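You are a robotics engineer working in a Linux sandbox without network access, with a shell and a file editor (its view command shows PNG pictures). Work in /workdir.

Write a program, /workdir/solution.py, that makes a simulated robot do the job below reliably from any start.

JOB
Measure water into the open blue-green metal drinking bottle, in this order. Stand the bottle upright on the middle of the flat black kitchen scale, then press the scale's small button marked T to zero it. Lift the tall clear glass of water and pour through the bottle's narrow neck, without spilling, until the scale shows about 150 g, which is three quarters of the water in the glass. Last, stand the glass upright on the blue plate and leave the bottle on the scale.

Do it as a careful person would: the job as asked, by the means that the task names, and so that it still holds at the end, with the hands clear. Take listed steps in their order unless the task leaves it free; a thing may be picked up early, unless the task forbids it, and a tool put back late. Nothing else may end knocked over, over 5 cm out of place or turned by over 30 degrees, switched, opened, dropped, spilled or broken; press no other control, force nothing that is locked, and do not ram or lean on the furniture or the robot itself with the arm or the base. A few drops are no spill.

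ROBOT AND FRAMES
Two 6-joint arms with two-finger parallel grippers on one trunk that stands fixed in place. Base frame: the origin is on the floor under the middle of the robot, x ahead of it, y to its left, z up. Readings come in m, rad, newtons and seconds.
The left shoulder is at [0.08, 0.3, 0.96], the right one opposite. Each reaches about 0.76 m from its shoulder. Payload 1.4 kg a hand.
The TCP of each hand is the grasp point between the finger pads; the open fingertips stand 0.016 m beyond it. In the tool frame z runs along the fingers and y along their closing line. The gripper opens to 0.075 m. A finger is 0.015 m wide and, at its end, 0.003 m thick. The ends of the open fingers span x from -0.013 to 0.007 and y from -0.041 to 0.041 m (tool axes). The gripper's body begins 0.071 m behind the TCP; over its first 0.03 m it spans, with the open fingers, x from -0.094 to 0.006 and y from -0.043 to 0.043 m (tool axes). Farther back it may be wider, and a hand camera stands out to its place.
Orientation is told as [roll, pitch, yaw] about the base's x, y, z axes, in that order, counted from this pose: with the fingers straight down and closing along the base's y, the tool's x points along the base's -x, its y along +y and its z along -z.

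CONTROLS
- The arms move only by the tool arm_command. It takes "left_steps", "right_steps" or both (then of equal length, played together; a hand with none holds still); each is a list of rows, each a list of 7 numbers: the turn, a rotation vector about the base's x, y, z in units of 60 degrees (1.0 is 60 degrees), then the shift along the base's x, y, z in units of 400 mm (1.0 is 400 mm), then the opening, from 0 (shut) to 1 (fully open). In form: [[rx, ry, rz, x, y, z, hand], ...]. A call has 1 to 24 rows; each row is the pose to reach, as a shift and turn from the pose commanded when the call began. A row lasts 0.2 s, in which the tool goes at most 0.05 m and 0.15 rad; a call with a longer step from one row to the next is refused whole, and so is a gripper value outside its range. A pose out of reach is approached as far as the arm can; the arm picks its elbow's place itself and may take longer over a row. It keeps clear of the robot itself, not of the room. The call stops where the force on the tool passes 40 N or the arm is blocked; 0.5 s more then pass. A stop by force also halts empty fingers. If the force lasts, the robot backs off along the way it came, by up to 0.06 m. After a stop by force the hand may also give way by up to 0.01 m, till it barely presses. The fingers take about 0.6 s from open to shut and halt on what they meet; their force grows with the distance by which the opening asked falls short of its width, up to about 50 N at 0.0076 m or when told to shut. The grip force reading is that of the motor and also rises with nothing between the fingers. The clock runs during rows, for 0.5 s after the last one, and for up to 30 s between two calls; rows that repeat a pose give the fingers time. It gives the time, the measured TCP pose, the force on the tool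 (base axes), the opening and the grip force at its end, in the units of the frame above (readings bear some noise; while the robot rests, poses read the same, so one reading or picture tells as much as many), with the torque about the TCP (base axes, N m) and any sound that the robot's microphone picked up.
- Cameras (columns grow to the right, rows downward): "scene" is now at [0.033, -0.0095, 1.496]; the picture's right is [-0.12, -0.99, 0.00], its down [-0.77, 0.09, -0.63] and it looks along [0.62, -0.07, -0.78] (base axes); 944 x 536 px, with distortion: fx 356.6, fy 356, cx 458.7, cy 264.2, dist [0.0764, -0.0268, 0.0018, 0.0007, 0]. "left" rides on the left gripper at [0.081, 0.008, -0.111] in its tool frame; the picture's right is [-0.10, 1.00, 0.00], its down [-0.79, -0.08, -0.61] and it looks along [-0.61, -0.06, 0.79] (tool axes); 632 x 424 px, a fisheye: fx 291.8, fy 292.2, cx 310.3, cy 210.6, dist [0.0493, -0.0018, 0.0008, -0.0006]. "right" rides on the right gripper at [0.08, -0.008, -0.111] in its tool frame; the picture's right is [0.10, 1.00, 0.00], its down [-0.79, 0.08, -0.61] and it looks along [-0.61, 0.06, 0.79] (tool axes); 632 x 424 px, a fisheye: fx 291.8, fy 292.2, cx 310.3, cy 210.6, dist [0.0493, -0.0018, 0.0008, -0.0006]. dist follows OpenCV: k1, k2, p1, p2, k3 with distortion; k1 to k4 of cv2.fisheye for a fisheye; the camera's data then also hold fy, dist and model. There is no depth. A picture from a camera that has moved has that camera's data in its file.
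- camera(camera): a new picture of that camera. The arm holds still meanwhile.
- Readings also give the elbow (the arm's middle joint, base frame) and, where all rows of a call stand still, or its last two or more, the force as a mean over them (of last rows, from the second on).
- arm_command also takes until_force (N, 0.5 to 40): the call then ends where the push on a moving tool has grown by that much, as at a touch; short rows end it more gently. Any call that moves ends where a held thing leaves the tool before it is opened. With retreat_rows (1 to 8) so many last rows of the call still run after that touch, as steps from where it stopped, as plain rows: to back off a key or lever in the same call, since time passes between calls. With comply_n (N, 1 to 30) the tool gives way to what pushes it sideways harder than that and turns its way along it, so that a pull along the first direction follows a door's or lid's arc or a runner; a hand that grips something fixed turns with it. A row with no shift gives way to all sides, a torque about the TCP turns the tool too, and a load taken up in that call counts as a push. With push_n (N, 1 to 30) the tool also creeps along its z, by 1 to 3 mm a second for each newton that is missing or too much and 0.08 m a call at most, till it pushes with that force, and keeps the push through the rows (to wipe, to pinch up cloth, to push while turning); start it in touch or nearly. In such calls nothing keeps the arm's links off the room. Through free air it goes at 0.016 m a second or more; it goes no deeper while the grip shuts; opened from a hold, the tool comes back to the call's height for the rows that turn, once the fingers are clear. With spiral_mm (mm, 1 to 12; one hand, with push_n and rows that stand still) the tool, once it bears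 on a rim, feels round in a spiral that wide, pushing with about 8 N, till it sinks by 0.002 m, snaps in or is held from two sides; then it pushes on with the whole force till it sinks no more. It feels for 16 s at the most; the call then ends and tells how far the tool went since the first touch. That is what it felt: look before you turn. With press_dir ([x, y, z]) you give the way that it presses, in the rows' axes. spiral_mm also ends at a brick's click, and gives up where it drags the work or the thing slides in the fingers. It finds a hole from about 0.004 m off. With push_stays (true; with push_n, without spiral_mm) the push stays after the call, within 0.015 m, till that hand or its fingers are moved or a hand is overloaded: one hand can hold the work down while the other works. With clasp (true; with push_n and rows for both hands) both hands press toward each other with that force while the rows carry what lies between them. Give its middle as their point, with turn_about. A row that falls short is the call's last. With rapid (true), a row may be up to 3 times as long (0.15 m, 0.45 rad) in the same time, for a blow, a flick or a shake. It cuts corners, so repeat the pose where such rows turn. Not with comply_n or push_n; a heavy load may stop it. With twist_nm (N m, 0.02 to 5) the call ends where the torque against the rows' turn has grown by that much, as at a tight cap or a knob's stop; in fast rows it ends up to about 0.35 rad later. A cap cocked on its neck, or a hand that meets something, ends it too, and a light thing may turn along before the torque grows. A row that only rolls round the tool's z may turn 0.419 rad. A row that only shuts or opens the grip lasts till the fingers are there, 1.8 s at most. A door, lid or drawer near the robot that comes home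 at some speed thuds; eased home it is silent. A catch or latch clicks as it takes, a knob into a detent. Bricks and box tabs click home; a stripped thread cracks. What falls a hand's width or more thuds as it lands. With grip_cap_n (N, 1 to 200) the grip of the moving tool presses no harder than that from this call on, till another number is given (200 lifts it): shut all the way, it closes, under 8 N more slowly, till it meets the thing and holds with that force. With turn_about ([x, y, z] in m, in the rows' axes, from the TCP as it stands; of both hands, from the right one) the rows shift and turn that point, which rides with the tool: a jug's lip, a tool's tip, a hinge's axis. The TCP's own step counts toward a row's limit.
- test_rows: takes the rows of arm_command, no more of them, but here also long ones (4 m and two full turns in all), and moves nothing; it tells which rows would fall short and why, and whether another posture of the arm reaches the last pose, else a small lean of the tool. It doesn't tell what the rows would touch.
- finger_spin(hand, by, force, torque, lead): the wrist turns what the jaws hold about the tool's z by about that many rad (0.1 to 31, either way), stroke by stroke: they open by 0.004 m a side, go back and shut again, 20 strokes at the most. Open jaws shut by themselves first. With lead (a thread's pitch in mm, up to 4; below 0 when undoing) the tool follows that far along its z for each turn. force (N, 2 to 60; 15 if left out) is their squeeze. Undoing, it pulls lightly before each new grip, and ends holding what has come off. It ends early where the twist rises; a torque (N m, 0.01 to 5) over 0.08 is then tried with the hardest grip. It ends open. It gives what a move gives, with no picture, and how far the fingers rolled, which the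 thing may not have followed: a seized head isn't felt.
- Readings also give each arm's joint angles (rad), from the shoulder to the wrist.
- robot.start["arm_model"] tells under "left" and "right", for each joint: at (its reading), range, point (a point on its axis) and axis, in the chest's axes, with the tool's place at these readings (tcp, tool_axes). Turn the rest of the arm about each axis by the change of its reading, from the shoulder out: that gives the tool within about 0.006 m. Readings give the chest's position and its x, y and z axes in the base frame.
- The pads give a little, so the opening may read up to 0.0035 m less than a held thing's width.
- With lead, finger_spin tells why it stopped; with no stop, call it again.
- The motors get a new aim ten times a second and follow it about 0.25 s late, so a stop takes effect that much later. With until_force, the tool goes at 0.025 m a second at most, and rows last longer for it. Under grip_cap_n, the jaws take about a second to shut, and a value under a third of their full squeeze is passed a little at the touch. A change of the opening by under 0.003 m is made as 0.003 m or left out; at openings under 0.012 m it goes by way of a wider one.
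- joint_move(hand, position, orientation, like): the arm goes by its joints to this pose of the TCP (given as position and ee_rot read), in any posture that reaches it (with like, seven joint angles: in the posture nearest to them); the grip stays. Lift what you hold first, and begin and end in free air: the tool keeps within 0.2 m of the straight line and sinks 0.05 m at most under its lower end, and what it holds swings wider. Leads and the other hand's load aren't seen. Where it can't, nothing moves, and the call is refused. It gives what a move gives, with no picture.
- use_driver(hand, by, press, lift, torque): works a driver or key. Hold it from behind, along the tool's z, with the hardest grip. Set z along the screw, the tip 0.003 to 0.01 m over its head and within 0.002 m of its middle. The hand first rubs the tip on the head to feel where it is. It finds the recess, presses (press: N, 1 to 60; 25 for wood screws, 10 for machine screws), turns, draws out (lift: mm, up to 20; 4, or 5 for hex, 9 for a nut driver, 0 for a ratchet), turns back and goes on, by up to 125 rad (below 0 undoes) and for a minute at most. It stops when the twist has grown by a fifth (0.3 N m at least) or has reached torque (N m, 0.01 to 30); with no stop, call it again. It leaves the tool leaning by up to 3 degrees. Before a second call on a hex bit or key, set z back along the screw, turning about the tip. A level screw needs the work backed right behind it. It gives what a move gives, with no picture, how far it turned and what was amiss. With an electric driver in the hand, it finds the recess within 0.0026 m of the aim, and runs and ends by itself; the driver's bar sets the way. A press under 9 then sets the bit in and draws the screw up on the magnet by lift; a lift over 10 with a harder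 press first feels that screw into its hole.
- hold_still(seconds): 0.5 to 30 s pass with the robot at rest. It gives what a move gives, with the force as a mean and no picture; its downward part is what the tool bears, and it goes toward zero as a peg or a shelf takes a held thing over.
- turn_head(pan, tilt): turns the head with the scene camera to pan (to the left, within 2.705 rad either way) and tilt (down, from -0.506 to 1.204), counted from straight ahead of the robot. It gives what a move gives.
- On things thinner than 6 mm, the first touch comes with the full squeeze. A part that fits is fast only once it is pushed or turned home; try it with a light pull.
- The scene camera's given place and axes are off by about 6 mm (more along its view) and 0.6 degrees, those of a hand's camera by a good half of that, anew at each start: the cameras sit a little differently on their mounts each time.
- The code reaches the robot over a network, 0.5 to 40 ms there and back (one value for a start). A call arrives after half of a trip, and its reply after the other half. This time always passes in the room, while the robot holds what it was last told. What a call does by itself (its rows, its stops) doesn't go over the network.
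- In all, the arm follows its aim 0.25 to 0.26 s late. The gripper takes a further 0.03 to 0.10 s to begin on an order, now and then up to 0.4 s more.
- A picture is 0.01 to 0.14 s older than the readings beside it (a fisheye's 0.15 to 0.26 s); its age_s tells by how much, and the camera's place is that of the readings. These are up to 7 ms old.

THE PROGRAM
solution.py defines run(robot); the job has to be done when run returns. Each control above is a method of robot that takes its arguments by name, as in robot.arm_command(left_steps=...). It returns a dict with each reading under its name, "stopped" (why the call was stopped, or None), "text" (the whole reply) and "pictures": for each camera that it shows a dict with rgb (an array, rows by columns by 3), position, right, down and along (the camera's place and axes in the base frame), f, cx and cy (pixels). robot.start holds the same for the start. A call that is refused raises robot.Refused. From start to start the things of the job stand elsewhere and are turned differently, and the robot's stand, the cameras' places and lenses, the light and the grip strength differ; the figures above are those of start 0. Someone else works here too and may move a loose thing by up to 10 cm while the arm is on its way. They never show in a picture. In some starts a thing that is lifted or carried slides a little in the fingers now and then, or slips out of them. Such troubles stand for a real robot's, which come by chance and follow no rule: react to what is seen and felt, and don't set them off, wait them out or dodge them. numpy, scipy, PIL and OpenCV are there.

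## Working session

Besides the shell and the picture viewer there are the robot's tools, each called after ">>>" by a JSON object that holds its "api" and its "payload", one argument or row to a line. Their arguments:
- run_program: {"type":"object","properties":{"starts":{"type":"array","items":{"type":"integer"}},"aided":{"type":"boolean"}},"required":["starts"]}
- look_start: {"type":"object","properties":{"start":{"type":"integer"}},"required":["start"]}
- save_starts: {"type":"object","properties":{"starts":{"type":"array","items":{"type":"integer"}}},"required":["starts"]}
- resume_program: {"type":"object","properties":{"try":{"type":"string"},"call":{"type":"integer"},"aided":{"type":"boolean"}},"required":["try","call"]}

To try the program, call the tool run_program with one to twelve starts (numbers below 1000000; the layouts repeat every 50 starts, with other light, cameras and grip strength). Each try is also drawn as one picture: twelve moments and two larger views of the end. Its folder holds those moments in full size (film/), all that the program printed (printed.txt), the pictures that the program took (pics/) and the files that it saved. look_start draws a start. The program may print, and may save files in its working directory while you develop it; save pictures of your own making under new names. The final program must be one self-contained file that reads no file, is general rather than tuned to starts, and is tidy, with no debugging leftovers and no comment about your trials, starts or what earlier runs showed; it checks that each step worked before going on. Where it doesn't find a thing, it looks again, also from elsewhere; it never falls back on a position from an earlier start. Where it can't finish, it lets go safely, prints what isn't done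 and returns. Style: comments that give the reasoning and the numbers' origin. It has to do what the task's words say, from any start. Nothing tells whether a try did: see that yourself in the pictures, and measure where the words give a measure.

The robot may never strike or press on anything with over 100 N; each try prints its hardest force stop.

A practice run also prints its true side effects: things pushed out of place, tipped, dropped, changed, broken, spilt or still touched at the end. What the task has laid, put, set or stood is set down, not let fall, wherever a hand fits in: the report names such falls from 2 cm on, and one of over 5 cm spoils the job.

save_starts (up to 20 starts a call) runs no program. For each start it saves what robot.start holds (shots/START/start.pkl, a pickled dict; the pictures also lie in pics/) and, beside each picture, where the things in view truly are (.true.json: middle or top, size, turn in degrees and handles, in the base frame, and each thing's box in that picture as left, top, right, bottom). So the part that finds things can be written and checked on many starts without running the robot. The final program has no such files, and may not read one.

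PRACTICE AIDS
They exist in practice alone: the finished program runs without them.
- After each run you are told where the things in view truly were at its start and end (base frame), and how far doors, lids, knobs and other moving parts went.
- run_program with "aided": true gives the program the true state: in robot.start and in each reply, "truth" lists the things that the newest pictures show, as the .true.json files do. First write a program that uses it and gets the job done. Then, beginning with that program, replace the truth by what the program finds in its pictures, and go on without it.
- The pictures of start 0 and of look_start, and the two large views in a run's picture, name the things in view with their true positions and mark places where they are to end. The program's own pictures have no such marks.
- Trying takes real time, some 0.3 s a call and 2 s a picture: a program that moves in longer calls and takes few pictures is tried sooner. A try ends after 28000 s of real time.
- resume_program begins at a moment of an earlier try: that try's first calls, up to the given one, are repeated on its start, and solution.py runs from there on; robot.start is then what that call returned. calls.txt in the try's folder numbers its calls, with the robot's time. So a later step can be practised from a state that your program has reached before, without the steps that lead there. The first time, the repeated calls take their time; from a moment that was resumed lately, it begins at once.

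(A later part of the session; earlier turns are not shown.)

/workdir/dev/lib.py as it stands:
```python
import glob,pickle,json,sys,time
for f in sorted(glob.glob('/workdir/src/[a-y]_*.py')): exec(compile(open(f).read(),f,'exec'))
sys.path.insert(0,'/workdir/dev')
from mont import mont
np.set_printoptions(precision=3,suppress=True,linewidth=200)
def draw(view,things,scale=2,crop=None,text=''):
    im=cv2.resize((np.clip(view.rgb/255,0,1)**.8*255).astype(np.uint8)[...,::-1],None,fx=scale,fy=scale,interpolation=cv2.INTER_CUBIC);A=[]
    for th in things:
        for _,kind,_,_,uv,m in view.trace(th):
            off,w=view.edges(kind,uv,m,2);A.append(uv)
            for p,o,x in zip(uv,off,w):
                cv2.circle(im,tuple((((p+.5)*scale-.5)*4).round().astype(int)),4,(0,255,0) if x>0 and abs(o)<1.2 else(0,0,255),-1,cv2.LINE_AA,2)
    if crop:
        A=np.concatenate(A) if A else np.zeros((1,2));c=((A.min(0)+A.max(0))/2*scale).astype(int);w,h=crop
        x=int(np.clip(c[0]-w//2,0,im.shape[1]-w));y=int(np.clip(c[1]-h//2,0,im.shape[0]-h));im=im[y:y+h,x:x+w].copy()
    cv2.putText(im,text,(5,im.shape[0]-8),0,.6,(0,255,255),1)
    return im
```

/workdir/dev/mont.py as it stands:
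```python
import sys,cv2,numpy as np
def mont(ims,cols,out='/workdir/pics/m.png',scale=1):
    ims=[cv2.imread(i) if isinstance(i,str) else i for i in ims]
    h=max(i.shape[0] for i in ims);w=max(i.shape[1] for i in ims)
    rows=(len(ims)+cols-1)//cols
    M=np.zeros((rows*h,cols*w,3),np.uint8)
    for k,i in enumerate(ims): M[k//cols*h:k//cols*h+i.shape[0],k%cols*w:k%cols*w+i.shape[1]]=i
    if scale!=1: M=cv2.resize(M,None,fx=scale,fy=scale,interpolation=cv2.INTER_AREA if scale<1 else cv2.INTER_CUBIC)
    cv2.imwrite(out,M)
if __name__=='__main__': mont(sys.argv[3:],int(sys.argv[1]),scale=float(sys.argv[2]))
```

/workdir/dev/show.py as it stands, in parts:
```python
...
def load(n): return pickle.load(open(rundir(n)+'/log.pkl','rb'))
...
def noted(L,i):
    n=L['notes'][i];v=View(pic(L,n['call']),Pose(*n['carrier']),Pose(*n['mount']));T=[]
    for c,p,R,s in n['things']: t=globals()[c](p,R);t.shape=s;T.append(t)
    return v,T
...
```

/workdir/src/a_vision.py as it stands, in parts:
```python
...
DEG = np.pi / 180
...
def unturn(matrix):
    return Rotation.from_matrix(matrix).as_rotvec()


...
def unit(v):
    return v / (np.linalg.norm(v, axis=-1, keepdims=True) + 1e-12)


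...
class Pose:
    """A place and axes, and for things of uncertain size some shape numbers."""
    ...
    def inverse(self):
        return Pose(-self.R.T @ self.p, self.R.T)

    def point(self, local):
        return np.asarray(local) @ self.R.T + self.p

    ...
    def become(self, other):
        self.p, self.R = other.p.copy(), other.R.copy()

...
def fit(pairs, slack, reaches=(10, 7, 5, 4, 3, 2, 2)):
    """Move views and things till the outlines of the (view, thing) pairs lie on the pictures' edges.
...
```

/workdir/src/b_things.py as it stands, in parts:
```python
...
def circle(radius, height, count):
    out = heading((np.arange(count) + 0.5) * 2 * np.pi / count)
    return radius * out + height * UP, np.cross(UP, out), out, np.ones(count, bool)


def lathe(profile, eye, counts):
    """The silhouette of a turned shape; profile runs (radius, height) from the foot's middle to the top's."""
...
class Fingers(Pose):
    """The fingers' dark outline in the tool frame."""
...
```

View /workdir/pics/m.png

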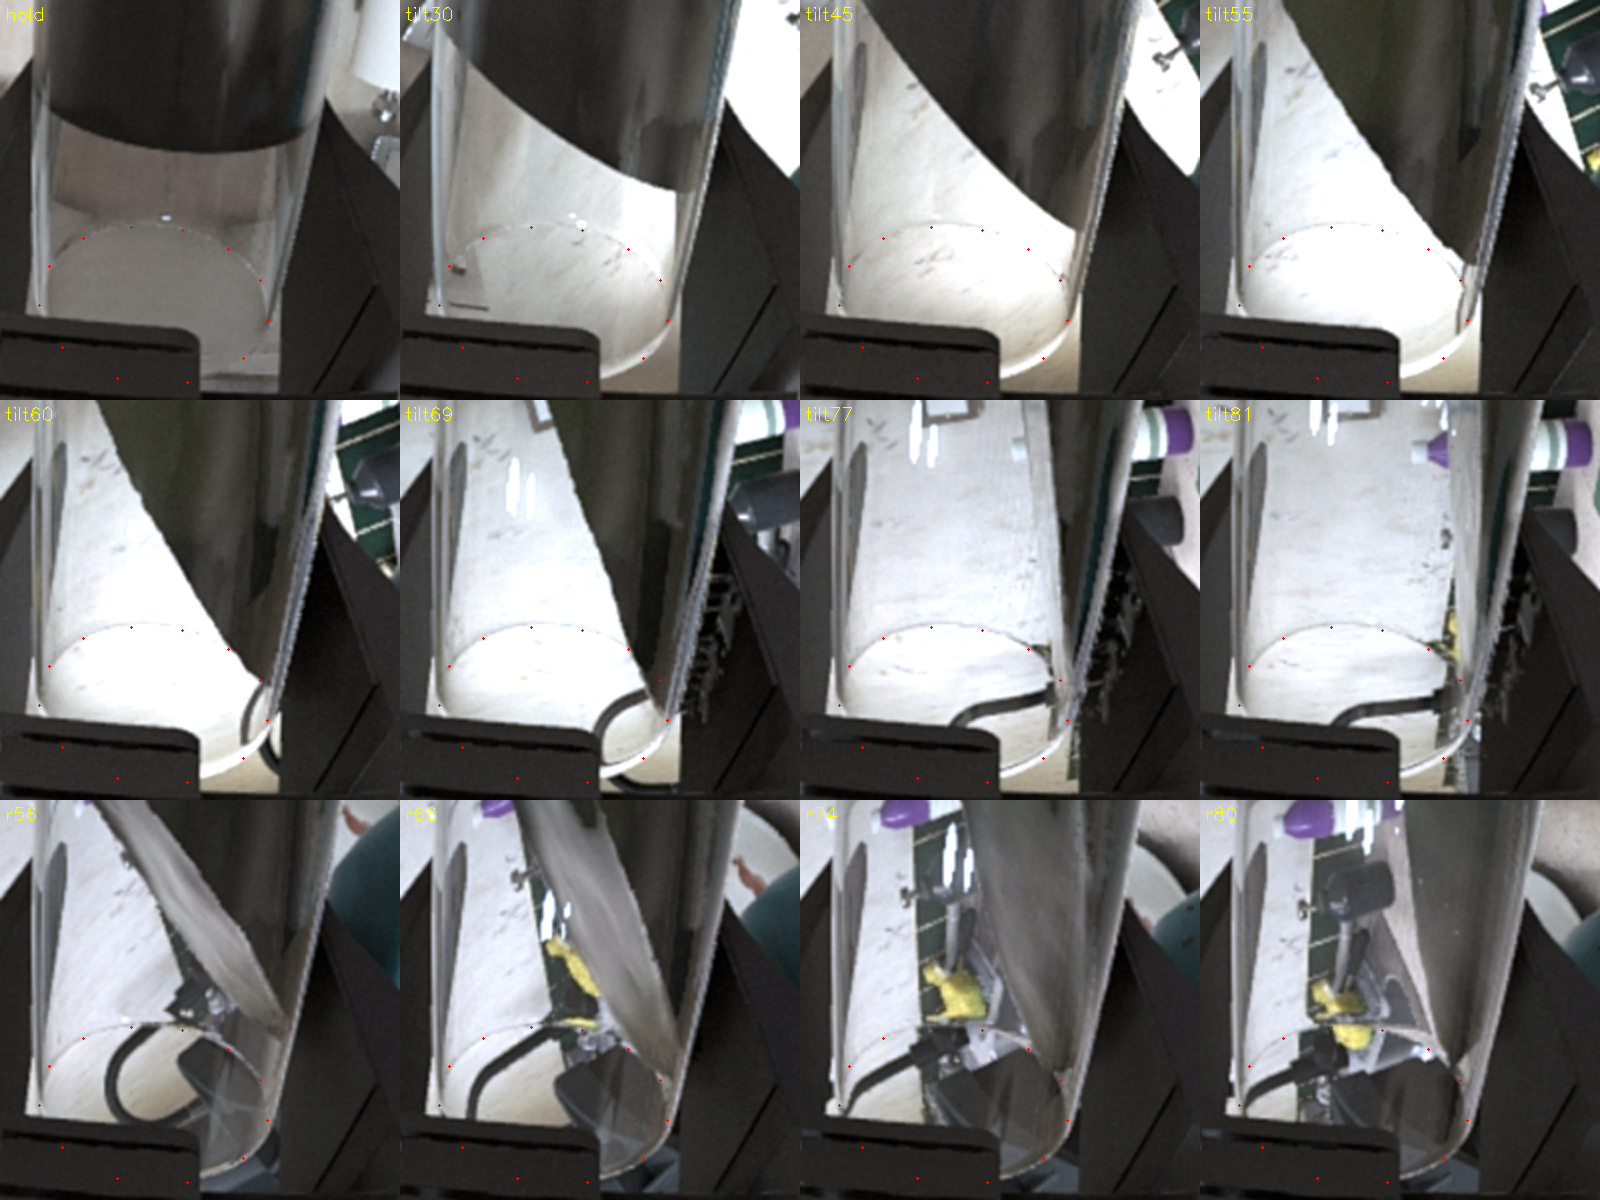

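```bash
cd /workdir && cat > dev/t_hold.py <<'EOF'
import sys;sys.path.insert(0,'dev')
from show import *
class G2(Glass):
    mode='both'
    def outline(self,eye):
        level=self.shape[0];shear=np.eye(3);shear[2,:2]=-self.R[2,:2]/self.R[2,2]
        p,t,o,s=lathe([(0,self.floor),(0.0285,self.floor),(0.0292,level),(0,level)],np.linalg.solve(shear,eye),(20,))
        out=[('dark',(p@shear.T,t@shear.T,o,s))]
        p,t,o,s=circle(0.0305,self.height,64)
        if self.mode!='water': out.append(('line',(p,t,o,o@unit(eye*[1,1,0])<-.2)))
        return out
O=[]
for r,ii in((8,(24,25,26,29,32,35,38,47,56,65,69)),(10,(27,28,29,34,42,50))):
  L=load(r);lev=noted(L,24)[1][0].shape[0]
  for i in ii:
    v,T=noted(L,i);H=Pose(*L['notes'][24]['hold']);o=f"{r} {L['notes'][i]['tag']:7s}"
    edge=Fingers(.061).outline(None)[0][1][0]
    for mode in('water','both'):
      for dz in(0,.006):
        g=G2();g.become(v*H*Pose([0,0,dz]));g.shape[0]=lev if i!=69 else lev-.142/2.64;g.mode=mode
        sh=fit([(v,g)],{g:[.005]*3+[.05]*3},(14,10,7,5,3,2,2))[0];d=H.inverse()*v.inverse()*g
        lip=(d.point([0,0,.15])-[0,0,.15])*1000
        o+=f' | {sh:.2f} {lip[0]:5.1f} {lip[1]:4.1f} {lip[2]:5.1f} {unturn(d.R)[1]/DEG:4.1f}'
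    print(o);O.append(draw(v,[g],1)[:380,190:440])
mont(O,7)
EOF
python3 dev/t_hold.py
```

```text
8 hold    | 0.68   3.1  3.2   1.2  0.7 | 0.69   3.6  3.1   1.2  1.0 | 0.51   3.8  3.2   1.3  1.2 | 0.51   3.8  3.2   1.4  1.1
8 hold    | 0.58   1.7 -0.8   0.9  0.5 | 0.56   1.6 -1.0   1.0  0.2 | 0.42   7.4  1.6   1.8  3.3 | 0.45   8.6  1.9   1.9  3.9
8 tilt15  | 0.77  -3.5  0.9  -2.1  0.3 | 0.72  -2.9  1.1  -2.0  0.7 | 0.57  -2.3  1.3  -2.1  1.2 | 0.56  -2.3  1.2  -2.1  1.2
8 tilt30  | 0.62   1.9  3.4  -0.3  2.7 | 0.52   1.4  3.8  -0.1  2.3 | 0.35   1.2  3.7  -0.6  2.2 | 0.31   1.9  4.1   0.4  2.6
8 tilt45  | 0.64  -5.0 -2.8  -3.4 -2.2 | 0.66  -4.3 -2.3  -2.8 -2.0 | 0.56  -0.5 -1.7  -1.7  0.1 | 0.56   2.5  0.0   1.0  0.0
8 tilt55  | 0.67  13.0  3.1   5.4  6.7 | 0.73  17.5  4.6   7.3  8.5 | 0.56  -1.4 -1.1  -2.5 -0.0 | 0.55   0.6 -0.4  -0.6  0.6
8 tilt60  | 0.40  -2.3 -1.3   6.8 -0.2 | 0.48  -0.5 -0.4   7.1  0.3 | 0.57   1.8 -0.0   0.9  1.4 | 0.52   3.1  0.5   1.9  1.9
8 tilt69  | 0.39  -2.9 -1.2   0.3 -0.1 | 0.52  12.2  3.5   0.5  2.9 | 0.42   0.6 -0.2  -2.0 -2.1 | 0.49   3.6  0.6   0.7 -1.1
8 tilt77  | 0.12   3.8  1.8  -2.6  1.0 | 0.11  -9.6 -3.0   7.3 -2.1 | 0.37   0.2  0.5  -1.0 -0.1 | 0.37   2.6  0.8   1.2  1.0
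8 tilt81  | 0.07  -0.5  3.9  -0.1 -0.1 | 0.03  -0.4  3.0   5.8 -0.1 | 0.33  -1.3  0.8  -2.3 -0.4 | 0.35   1.6  1.2   0.1  0.5
8 hold    | 0.67 -10.1 -4.7  -1.6 -4.6 | 0.38  -1.7 -1.7   9.7 -0.1 | 0.45  -9.4 -1.8  -1.6 -4.5 | 0.28  -0.7 -1.5  10.3  0.3
10 r15     | 0.70  -4.9 -1.2  -1.6 -1.9 | 0.62  -4.4 -1.3  -1.3 -2.3 | 0.48  -4.4 -1.4  -1.5 -1.6 | 0.41  -4.3 -1.4  -1.4 -2.1
10 r35     | 0.74  -4.0 -1.2  -2.1 -0.7 | 0.78  -4.5 -1.3  -2.1 -1.0 | 0.53  -1.6 -1.0  -1.3  0.7 | 0.55  -2.1 -1.7  -1.3  0.2
10 r56     | 0.39  -6.4 -1.4   1.7 -1.0 | 0.41  -2.6  0.2   5.8  0.8 | 0.41  -4.8 -0.8  -2.4 -0.0 | 0.34  -0.0  0.8   3.0  2.2
10 r66     | 0.33  -7.8 -1.7   0.9 -1.5 | 0.36  -4.8 -1.1   4.9 -0.1 | 0.39  -2.4  0.1  -0.1  0.9 | 0.36   4.6  2.6   4.1  3.7
10 r74     | 0.31  -0.4 -1.1  -1.2  0.6 | 0.30  -8.2 -4.0   7.2 -1.1 | 0.22   0.8 -0.7  -1.5  1.3 | 0.23   1.9 -0.7   3.5  1.3
10 r80     | 0.17   1.9  0.8  -0.7  0.6 | 0.18  -6.3 -2.5   6.6 -1.3 | 0.18   3.2 -0.1  -1.6  1.1 | 0.21   6.0 -0.4   3.6  2.2
```

View /workdir/pics/m.png

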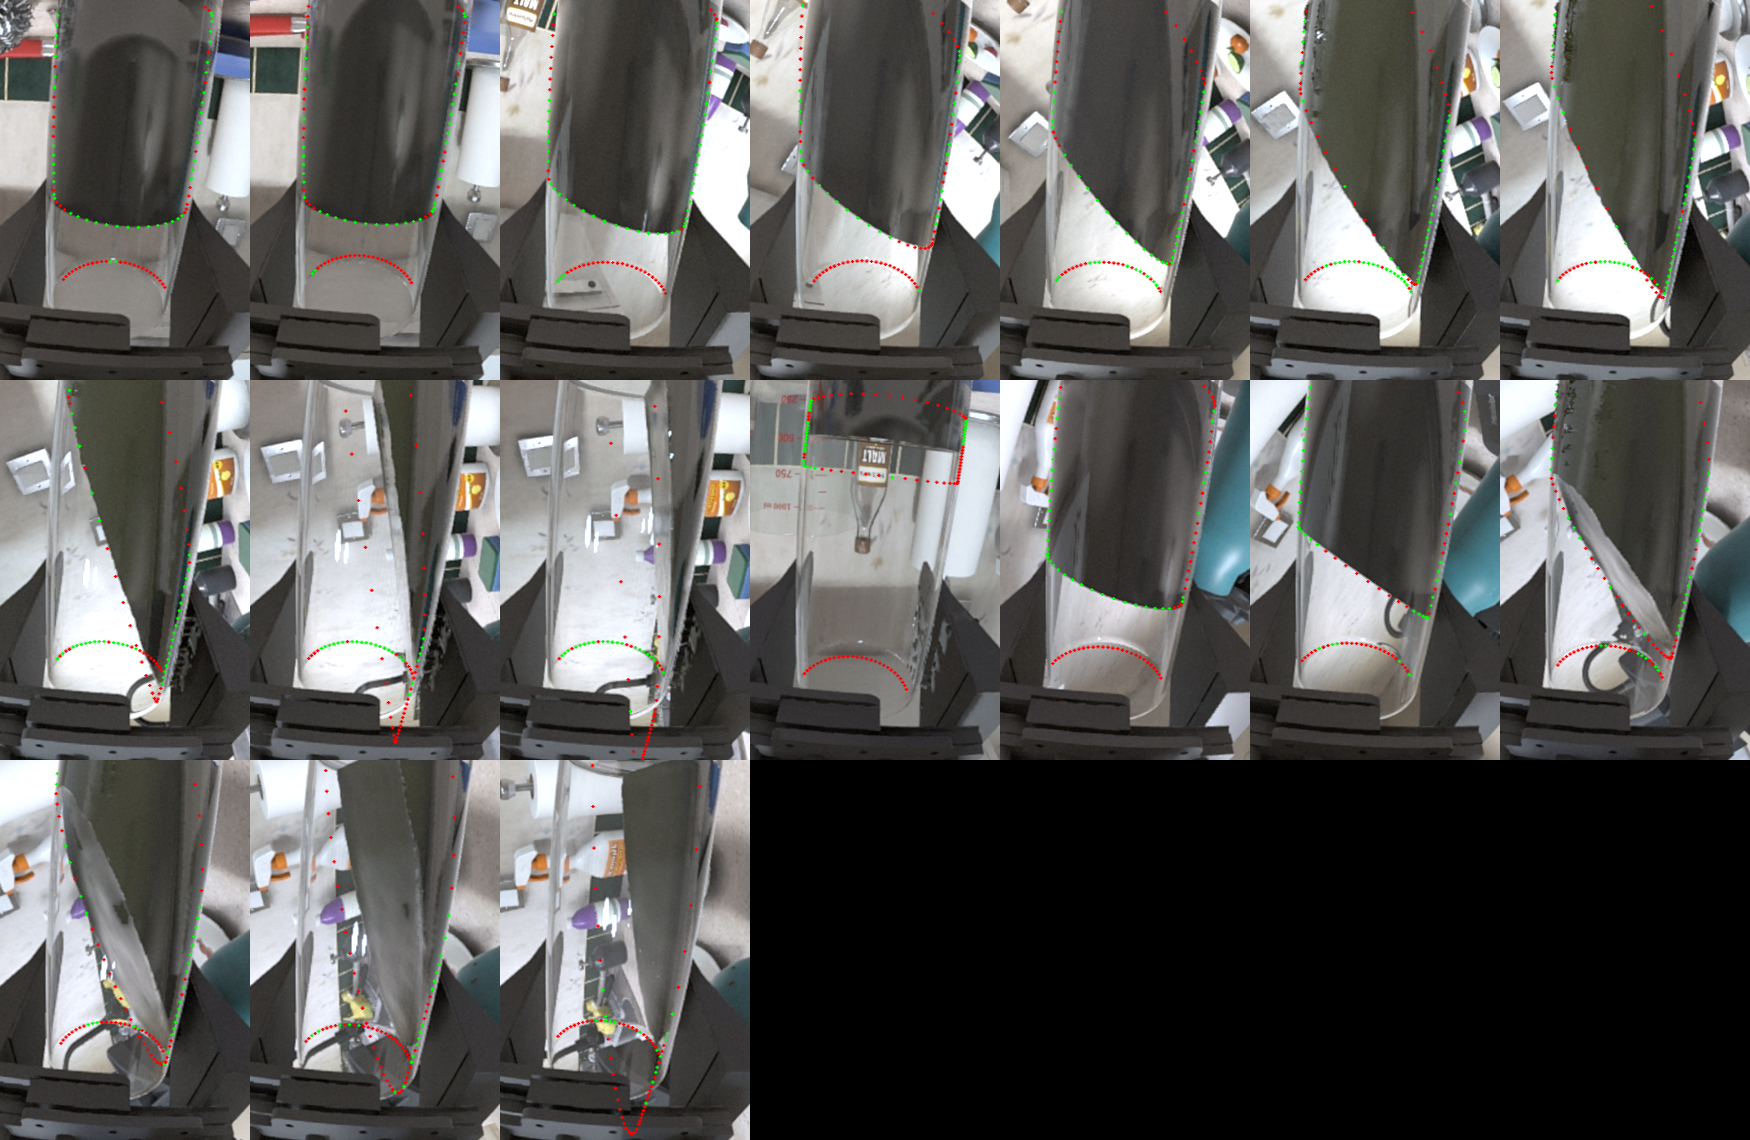

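```bash
cd /workdir && python3 - <<'EOF'
import pickle,numpy as np
L=pickle.load(open('runs/008_start1/log.pkl','rb'))
for k in range(114,128):
    n,kw,r=L['calls'][k];print(k,n,r.get('clock'),[ (t['centre'],t.get('tilt')) for t in r.get('truth',[]) if t['name']=='tall glass'], r.get('right_position'))
print([t for t in L['calls'][12][2]['truth'] if 'scale' in t['name'] or 'plate' in t['name'] or 'button' in t['name']])
L=pickle.load(open('runs/010_start1/log.pkl','rb'))
for k in range(123,len(L['calls'])):
    n,kw,r=L['calls'][k];print(n[:4],kw.get('camera','')[:1],r.get('clock'),round(r.get('wall',0),1),end=' | ')
EOF
grep -n "" runs/008_start1/calls.txt | sed -n '1,5p'; ls -la --time-style=full-iso runs/008_start1/pics | awk '{print $7,$9}' | grep png | sed -n '1,80p' | cut -c1-8,19- | tr '\n' ' '
```

```text
114 hold_still 120.2 [([0.555, -0.313, 0.985], 0)] [0.5725, -0.3114, 0.9978]
115 camera None [([0.555, -0.313, 0.985], 0)] None
116 arm_command 121.3 [([0.555, -0.313, 0.986], 2)] [0.5725, -0.3117, 0.9995]
117 arm_command 122.5 [([0.549, -0.313, 0.987], 5)] [0.5677, -0.3115, 1.0008]
118 arm_command 123.6 [([0.546, -0.313, 0.988], 6)] [0.5652, -0.3108, 1.0028]
119 arm_command 124.7 [([0.55, -0.312, 1.004], 4)] [0.5686, -0.3114, 1.0186]
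120 arm_command 125.8 [([0.555, -0.312, 1.02], 2)] [0.5726, -0.3118, 1.0353]
121 hold_still 126.8 [([0.555, -0.312, 1.02], 2)] [0.5727, -0.3116, 1.0353]
122 camera None [([0.555, -0.312, 1.02], 2)] None
123 arm_command 129.1 [([0.571, -0.276, 1.059], 4)] [0.5877, -0.2703, 1.0733]
124 arm_command 131.2 [([0.588, -0.233, 1.076], 9)] [0.6021, -0.2243, 1.0905]
125 arm_command 133.3 [([0.6, -0.192, 1.094], 14)] [0.6127, -0.1819, 1.1072]
126 hold_still 134.3 [([0.6, -0.192, 1.094], 14)] [0.6127, -0.1818, 1.1073]
127 camera None [([0.6, -0.192, 1.094], 14)] None
[{'name': 'kitchen scale pan', 'top': [0.598, -0.05, 0.928], 'size': [0.146, 0.14], 'yaw': -90.0}, {'name': 'kitchen scale tare button', 'centre': [0.494, -0.105, 0.929], 'handles': [[0.494, -0.105, 0.931]], 'moves': 'slides', 'axis': [0.0, 0.0, -1.0], 'now': -0.0, 'shut_open': [0.0, 0.002]}, {'name': 'side plate', 'centre': [0.705, -0.24, 0.92], 'size': [0.2, 0.197, 0.02], 'yaw': -90.0, 'tilt': 0, 'foot_top_z': [0.91, 0.93]}, {'name': 'dishwasher power button', 'centre': [0.377, 0.188, 0.771], 'handles': [[0.375, 0.188, 0.771]], 'moves': 'slides', 'axis': [1.0, 0.0, 0.0], 'now': -0.0, 'shut_open': [0.0, 0.002]}, {'name': 'dishwasher start button', 'centre': [0.377, -0.152, 0.771], 'handles': [[0.375, -0.152, 0.771]], 'moves': 'slides', 'axis': [1.0, 0.0, 0.0], 'now': -0.0, 'shut_open': [0.0, 0.002]}]
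arm_  131.9 10.2 | arm_  133.7 3.9 | hold  134.7 2.7 | came l None 1.1 | arm_  136.9 5.0 | arm_  139.0 4.8 | arm_  141.1 5.3 | arm_  143.2 5.4 | arm_  145.3 5.1 | arm_  146.4 2.7 | hold  147.4 2.3 | came r None 1.2 | arm_  149.7 5.5 | arm_  151.8 5.8 | hold  152.8 2.2 | came r None 1.1 | arm_  155.1 5.5 | arm_  157.2 19.5 | arm_  158.1 11.9 | arm_  158.9 12.4 | arm_  159.6 7.6 | arm_  160.4 8.2 | hold  161.4 9.3 | came r None 2.5 | arm_  162.8 14.4 | arm_  163.5 8.0 | arm_  164.3 10.7 | arm_  165.2 11.5 | arm_  166.2 6.5 | hold  167.2 3.2 | came r None 2.5 | came l None 1.9 | arm_  168.6 14.3 | came l None 2.1 | came l None 12.7 | hold  170.7 29.8 | came r None 2.0 | came l None 3.8 | arm_  172.0 24.3 | came l None 2.0 | came l None 15.7 | hold  174.1 34.6 | came r None 2.3 | came l None 3.3 | arm_  175.5 24.1 | came l None 2.1 | came l None 14.8 | hold  177.7 37.5 | came r None 2.5 | came l None 3.7 | arm_  178.9 27.9 | came l None 3.0 | came l None 19.7 | hold  181.0 35.9 | came r None 2.5 | came l None 4.5 | arm_  182.1 21.7 | came l None 2.2 | came l None 15.1 | hold  184.2 30.3 | came r None 3.6 | came l None 5.3 | arm_  187.0 75.9 | arm_  187.9 14.5 | arm_  188.9 5.3 | arm_  189.8 3.3 | hold  192.3 6.5 | came l None 3.6 | arm_  197.6 18.5 | arm_  198.8 6.7 | came l None 3.1 | 1:1 2.0 s arm_command
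2:2 5.0 s arm_command
3:3 6.5 s arm_command
4:4 7.5 s hold_still
5:5 7.5 s camera
00:00:00 000_left.png 00:00:00 000_right.png 00:00:00 000_scene.png 00:00:00 006_left.png 00:00:00 012_right.png 00:00:00 014_scene.png 00:00:00 019_left.png 00:00:00 023_left.png 00:00:00 028_left.png 00:00:00 031_left.png 00:00:00 035_left.png 00:00:00 042_left.png 00:00:00 048_left.png 00:00:00 055_left.png 00:00:00 056_scene.png 00:00:00 066_scene.png 00:00:00 072_scene.png 00:00:00 079_left.png 00:00:00 085_left.png 00:00:00 090_left.png 00:00:00 101_left.png 00:00:00 109_left.png 00:00:00 110_scene.png 00:00:00 113_right.png 00:00:00 118_right.png 00:00:00 122_right.png 00:00:00 126_right.png 00:00:00 129_right.png 00:00:00 133_right.png 00:00:00 141_right.png 00:00:00 147_right.png 00:00:00 149_left.png 00:00:00 150_scene.png 00:00:00 154_right.png 00:00:00 156_left.png 00:00:00 157_scene.png 00:00:00 161_right.png 00:00:00 163_left.png 00:00:00 164_scene.png 00:00:00 169_right.png 00:00:00 171_left.png 00:00:00 172_scene.png 00:00:00 176_right.png 00:00:00 178_left.png 00:00:00 179_scene.png 00:00:00 182_right.png 00:00:00 184_left.png 00:00:00 185_scene.png 00:00:00 188_right.png 00:00:00 190_left.png 00:00:00 191_scene.png 00:00:00 194_right.png 00:00:00 196_left.png 00:00:00 197_scene.png 00:00:00 200_right.png 00:00:00 202_left.png 00:00:00 203_scene.png 00:00:00 208_right.png 00:00:00 210_left.png 00:00:00 211_scene.png 00:00:00 214_right.png 00:00:00 216_left.png 00:00:00 217_scene.png 00:00:00 220_right.png 00:00:00 222_left.png 00:00:00 223_scene.png 00:00:00 227_right.png 00:00:00 229_left.png 00:00:00 230_scene.png 00:00:00 232_right.png 00:00:00 234_left.png 00:00:00 235_scene.png 00:00:00 247_left.png 00:00:00 255_right.png 00:00:00 256_scene.png 00:00:00 267_scene.png 
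```

```bash
cd /workdir && python3 - <<'EOF'
import sys;sys.path.insert(0,'dev')
from lib import *
for s in range(40):
    st=pickle.load(open(f'shots/{s}/start.pkl','rb'))
    T={t['name']:t for t in json.load(open(f'shots/{s}/pics/000_scene.true.json'))['things']}
    g=T.get('tall glass',{}).get('centre',[0,0])[:2];b=T['drinking bottle']['centre'][:2]
    print(s,'sc',T['kitchen scale']['centre'][:2] if 'kitchen scale' in T else None,'b',b,'g',g,'L',np.round(st['left_position'],2),'R',np.round(st['right_position'],2),np.round(st['right_ee_rot'],1))
EOF
```

```text
0 sc [0.68, 0.05] b [0.598, 0.198] g [0.583, -0.177] L [0.4  0.3  0.89] R [ 0.4  -0.3   0.89] [-0. -0.  0.]
1 sc [0.58, -0.05] b [0.445, 0.139] g [0.555, -0.313] L [0.3  0.24 0.89] R [ 0.3  -0.25  0.88] [-0.  0. -0.]
2 sc [0.58, -0.05] b [0.514, 0.194] g [0.435, -0.269] L [0.3  0.24 0.88] R [ 0.29 -0.38  0.88] [-0. -0.  0.]
3 sc [0.58, -0.05] b [0.51, 0.147] g [0.516, -0.24] L [0.3  0.24 0.88] R [ 0.3  -0.25  0.88] [-0.  0.  0.]
4 sc [0.58, -0.1] b [0.565, 0.119] g [0.411, -0.287] L [0.3  0.24 0.89] R [ 0.29 -0.38  0.88] [-0. -0.  0.]
5 sc [0.58, 0.05] b [0.55, 0.27] g [0.462, -0.167] L [0.3  0.24 0.89] R [ 0.3  -0.25  0.88] [-0. -0.  0.]
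6 sc [0.53, -0.05] b [0.458, 0.122] g [0.37, -0.244] L [0.31 0.3  1.03] R [ 0.24 -0.46  1.03] [-0.  0. -0.]
7 sc [0.68, 0.05] b [0.58, 0.225] g [0.638, -0.145] L [0.39 0.3  0.89] R [ 0.4  -0.3   0.89] [-0. -0.  0.]
8 sc [0.53, 0.0] b [0.506, 0.231] g [0.42, -0.259] L [0.31 0.3  1.03] R [ 0.24 -0.46  1.03] [-0.  0. -0.]
9 sc [0.58, -0.05] b [0.548, 0.202] g [0.49, -0.252] L [0.3  0.3  0.89] R [ 0.3  -0.25  0.88] [-0. -0.  0.]
10 sc [0.58, -0.1] b [0.458, 0.117] g [0.395, -0.254] L [0.3  0.25 0.89] R [ 0.29 -0.38  0.89] [-0.  0.  0.]
11 sc [0.53, -0.05] b [0.444, 0.243] g [0.387, -0.282] L [0.31 0.3  1.03] R [ 0.24 -0.46  1.03] [-0.  0. -0.]
12 sc [0.58, -0.05] b [0.525, 0.169] g [0.397, -0.281] L [0.3  0.25 0.89] R [ 0.29 -0.38  0.88] [ 0. -0.  0.]
13 sc [0.58, 0.0] b [0.441, 0.212] g [0.525, -0.215] L [0.29 0.38 0.88] R [ 0.3  -0.25  0.88] [-0.  0.  0.]
14 sc [0.58, 0.0] b [0.488, 0.272] g [0.489, -0.169] L [0.32 0.54 0.89] R [ 0.3  -0.25  0.88] [-0. -0.  0.]
15 sc [0.58, -0.1] b [0.561, 0.092] g [0.494, -0.278] L [0.3  0.24 0.89] R [ 0.3  -0.25  0.88] [-0.  0.  0.]
16 sc [0.58, -0.05] b [0.42, 0.12] g [0.518, -0.243] L [0.31 0.3  0.89] R [ 0.3  -0.25  0.88] [-0. -0.  0.]
17 sc [0.53, 0.0] b [0.527, 0.178] g [0.441, -0.135] L [0.3  0.3  1.03] R [ 0.24 -0.46  1.03] [-0.  0. -0.]
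18 sc [0.58, -0.05] b [0.507, 0.242] g [0.497, -0.299] L [0.3  0.25 0.88] R [ 0.3  -0.25  0.88] [-0. -0.  0.]
19 sc [0.53, -0.05] b [0.464, 0.155] g [0.507, -0.265] L [0.31 0.3  1.03] R [ 0.24 -0.46  1.03] [-0.  0. -0.]
20 sc [0.68, 0.05] b [0.543, 0.246] g [0.579, -0.205] L [0.31 0.3  0.89] R [ 0.4  -0.3   0.89] [-0. -0.  0.]
21 sc [0.68, 0.05] b [0.573, 0.232] g [0.62, -0.191] L [0.4  0.3  0.89] R [ 0.4  -0.3   0.89] [ 0. -0.  0.]
22 sc [0.58, -0.1] b [0.463, 0.054] g [0.536, -0.371] L [0.3  0.24 0.89] R [ 0.3  -0.24  0.88] [ 0. -0.  0.]
23 sc [0.58, -0.05] b [0.454, 0.149] g [0.443, -0.296] L [0.3  0.24 0.88] R [ 0.3  -0.24  0.88] [0. 0. 0.]
24 sc [0.58, -0.05] b [0.541, 0.255] g [0.455, -0.192] L [0.3  0.25 0.89] R [ 0.29 -0.38  0.88] [-0. -0.  0.]
25 sc [0.68, 0.05] b [0.575, 0.202] g [0.577, -0.175] L [0.4  0.3  0.89] R [ 0.4  -0.3   0.89] [-0. -0.  0.]
26 sc [0.68, 0.05] b [0.605, 0.224] g [0.584, -0.128] L [0.4  0.3  0.89] R [ 0.4  -0.3   0.89] [-0. -0.  0.]
27 sc [0.58, -0.05] b [0.538, 0.226] g [0.392, -0.243] L [0.3  0.24 0.89] R [ 0.29 -0.38  0.88] [-0. -0. -0.]
28 sc [0.53, 0.0] b [0.535, 0.268] g [0.375, -0.199] L [0.31 0.3  1.03] R [ 0.24 -0.46  1.03] [ 0.  0. -0.]
29 sc [0.58, -0.05] b [0.576, 0.224] g [0.389, -0.187] L [0.3  0.24 0.88] R [ 0.29 -0.38  0.88] [-0. -0.  0.]
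30 sc None b [0.553, 0.277] g [0.63, -0.193] L [0.31 0.3  0.89] R [ 0.39 -0.3   0.89] [-0.  0.  0.]
31 sc [0.53, 0.0] b [0.412, 0.226] g [0.499, -0.192] L [0.31 0.38 1.03] R [ 0.24 -0.46  1.03] [-0. -0. -0.]
32 sc [0.68, -0.05] b [0.553, 0.201] g [0.558, -0.227] L [0.4  0.3  0.89] R [ 0.4  -0.3   0.89] [-0. -0.  0.]
33 sc [0.53, 0.0] b [0.534, 0.17] g [0.354, -0.19] L [0.31 0.3  1.03] R [ 0.24 -0.47  1.03] [-0. -0.  0.]
34 sc [0.58, -0.05] b [0.532, 0.198] g [0.463, -0.287] L [0.3  0.24 0.88] R [ 0.3  -0.25  0.88] [-0. -0.  0.]
35 sc [0.58, 0.0] b [0.553, 0.272] g [0.391, -0.189] L [0.3  0.25 0.88] R [ 0.29 -0.38  0.88] [-0. -0. -0.]
36 sc [0.53, 0.0] b [0.503, 0.261] g [0.492, -0.262] L [0.31 0.3  1.03] R [ 0.24 -0.46  1.03] [-0.  0. -0.]
37 sc [0.68, 0.05] b [0.583, 0.196] g [0.53, -0.142] L [0.4  0.3  0.89] R [ 0.4  -0.3   0.89] [-0.  0.  0.]
38 sc [0.58, -0.05] b [0.489, 0.123] g [0.44, -0.211] L [0.3  0.25 0.88] R [ 0.29 -0.38  0.88] [-0. -0.  0.]
39 sc [0.53, -0.05] b [0.435, 0.123] g [0.355, -0.161] L [0.31 0.3  1.03] R [ 0.24 -0.46  1.03] [-0.  0. -0.]
```

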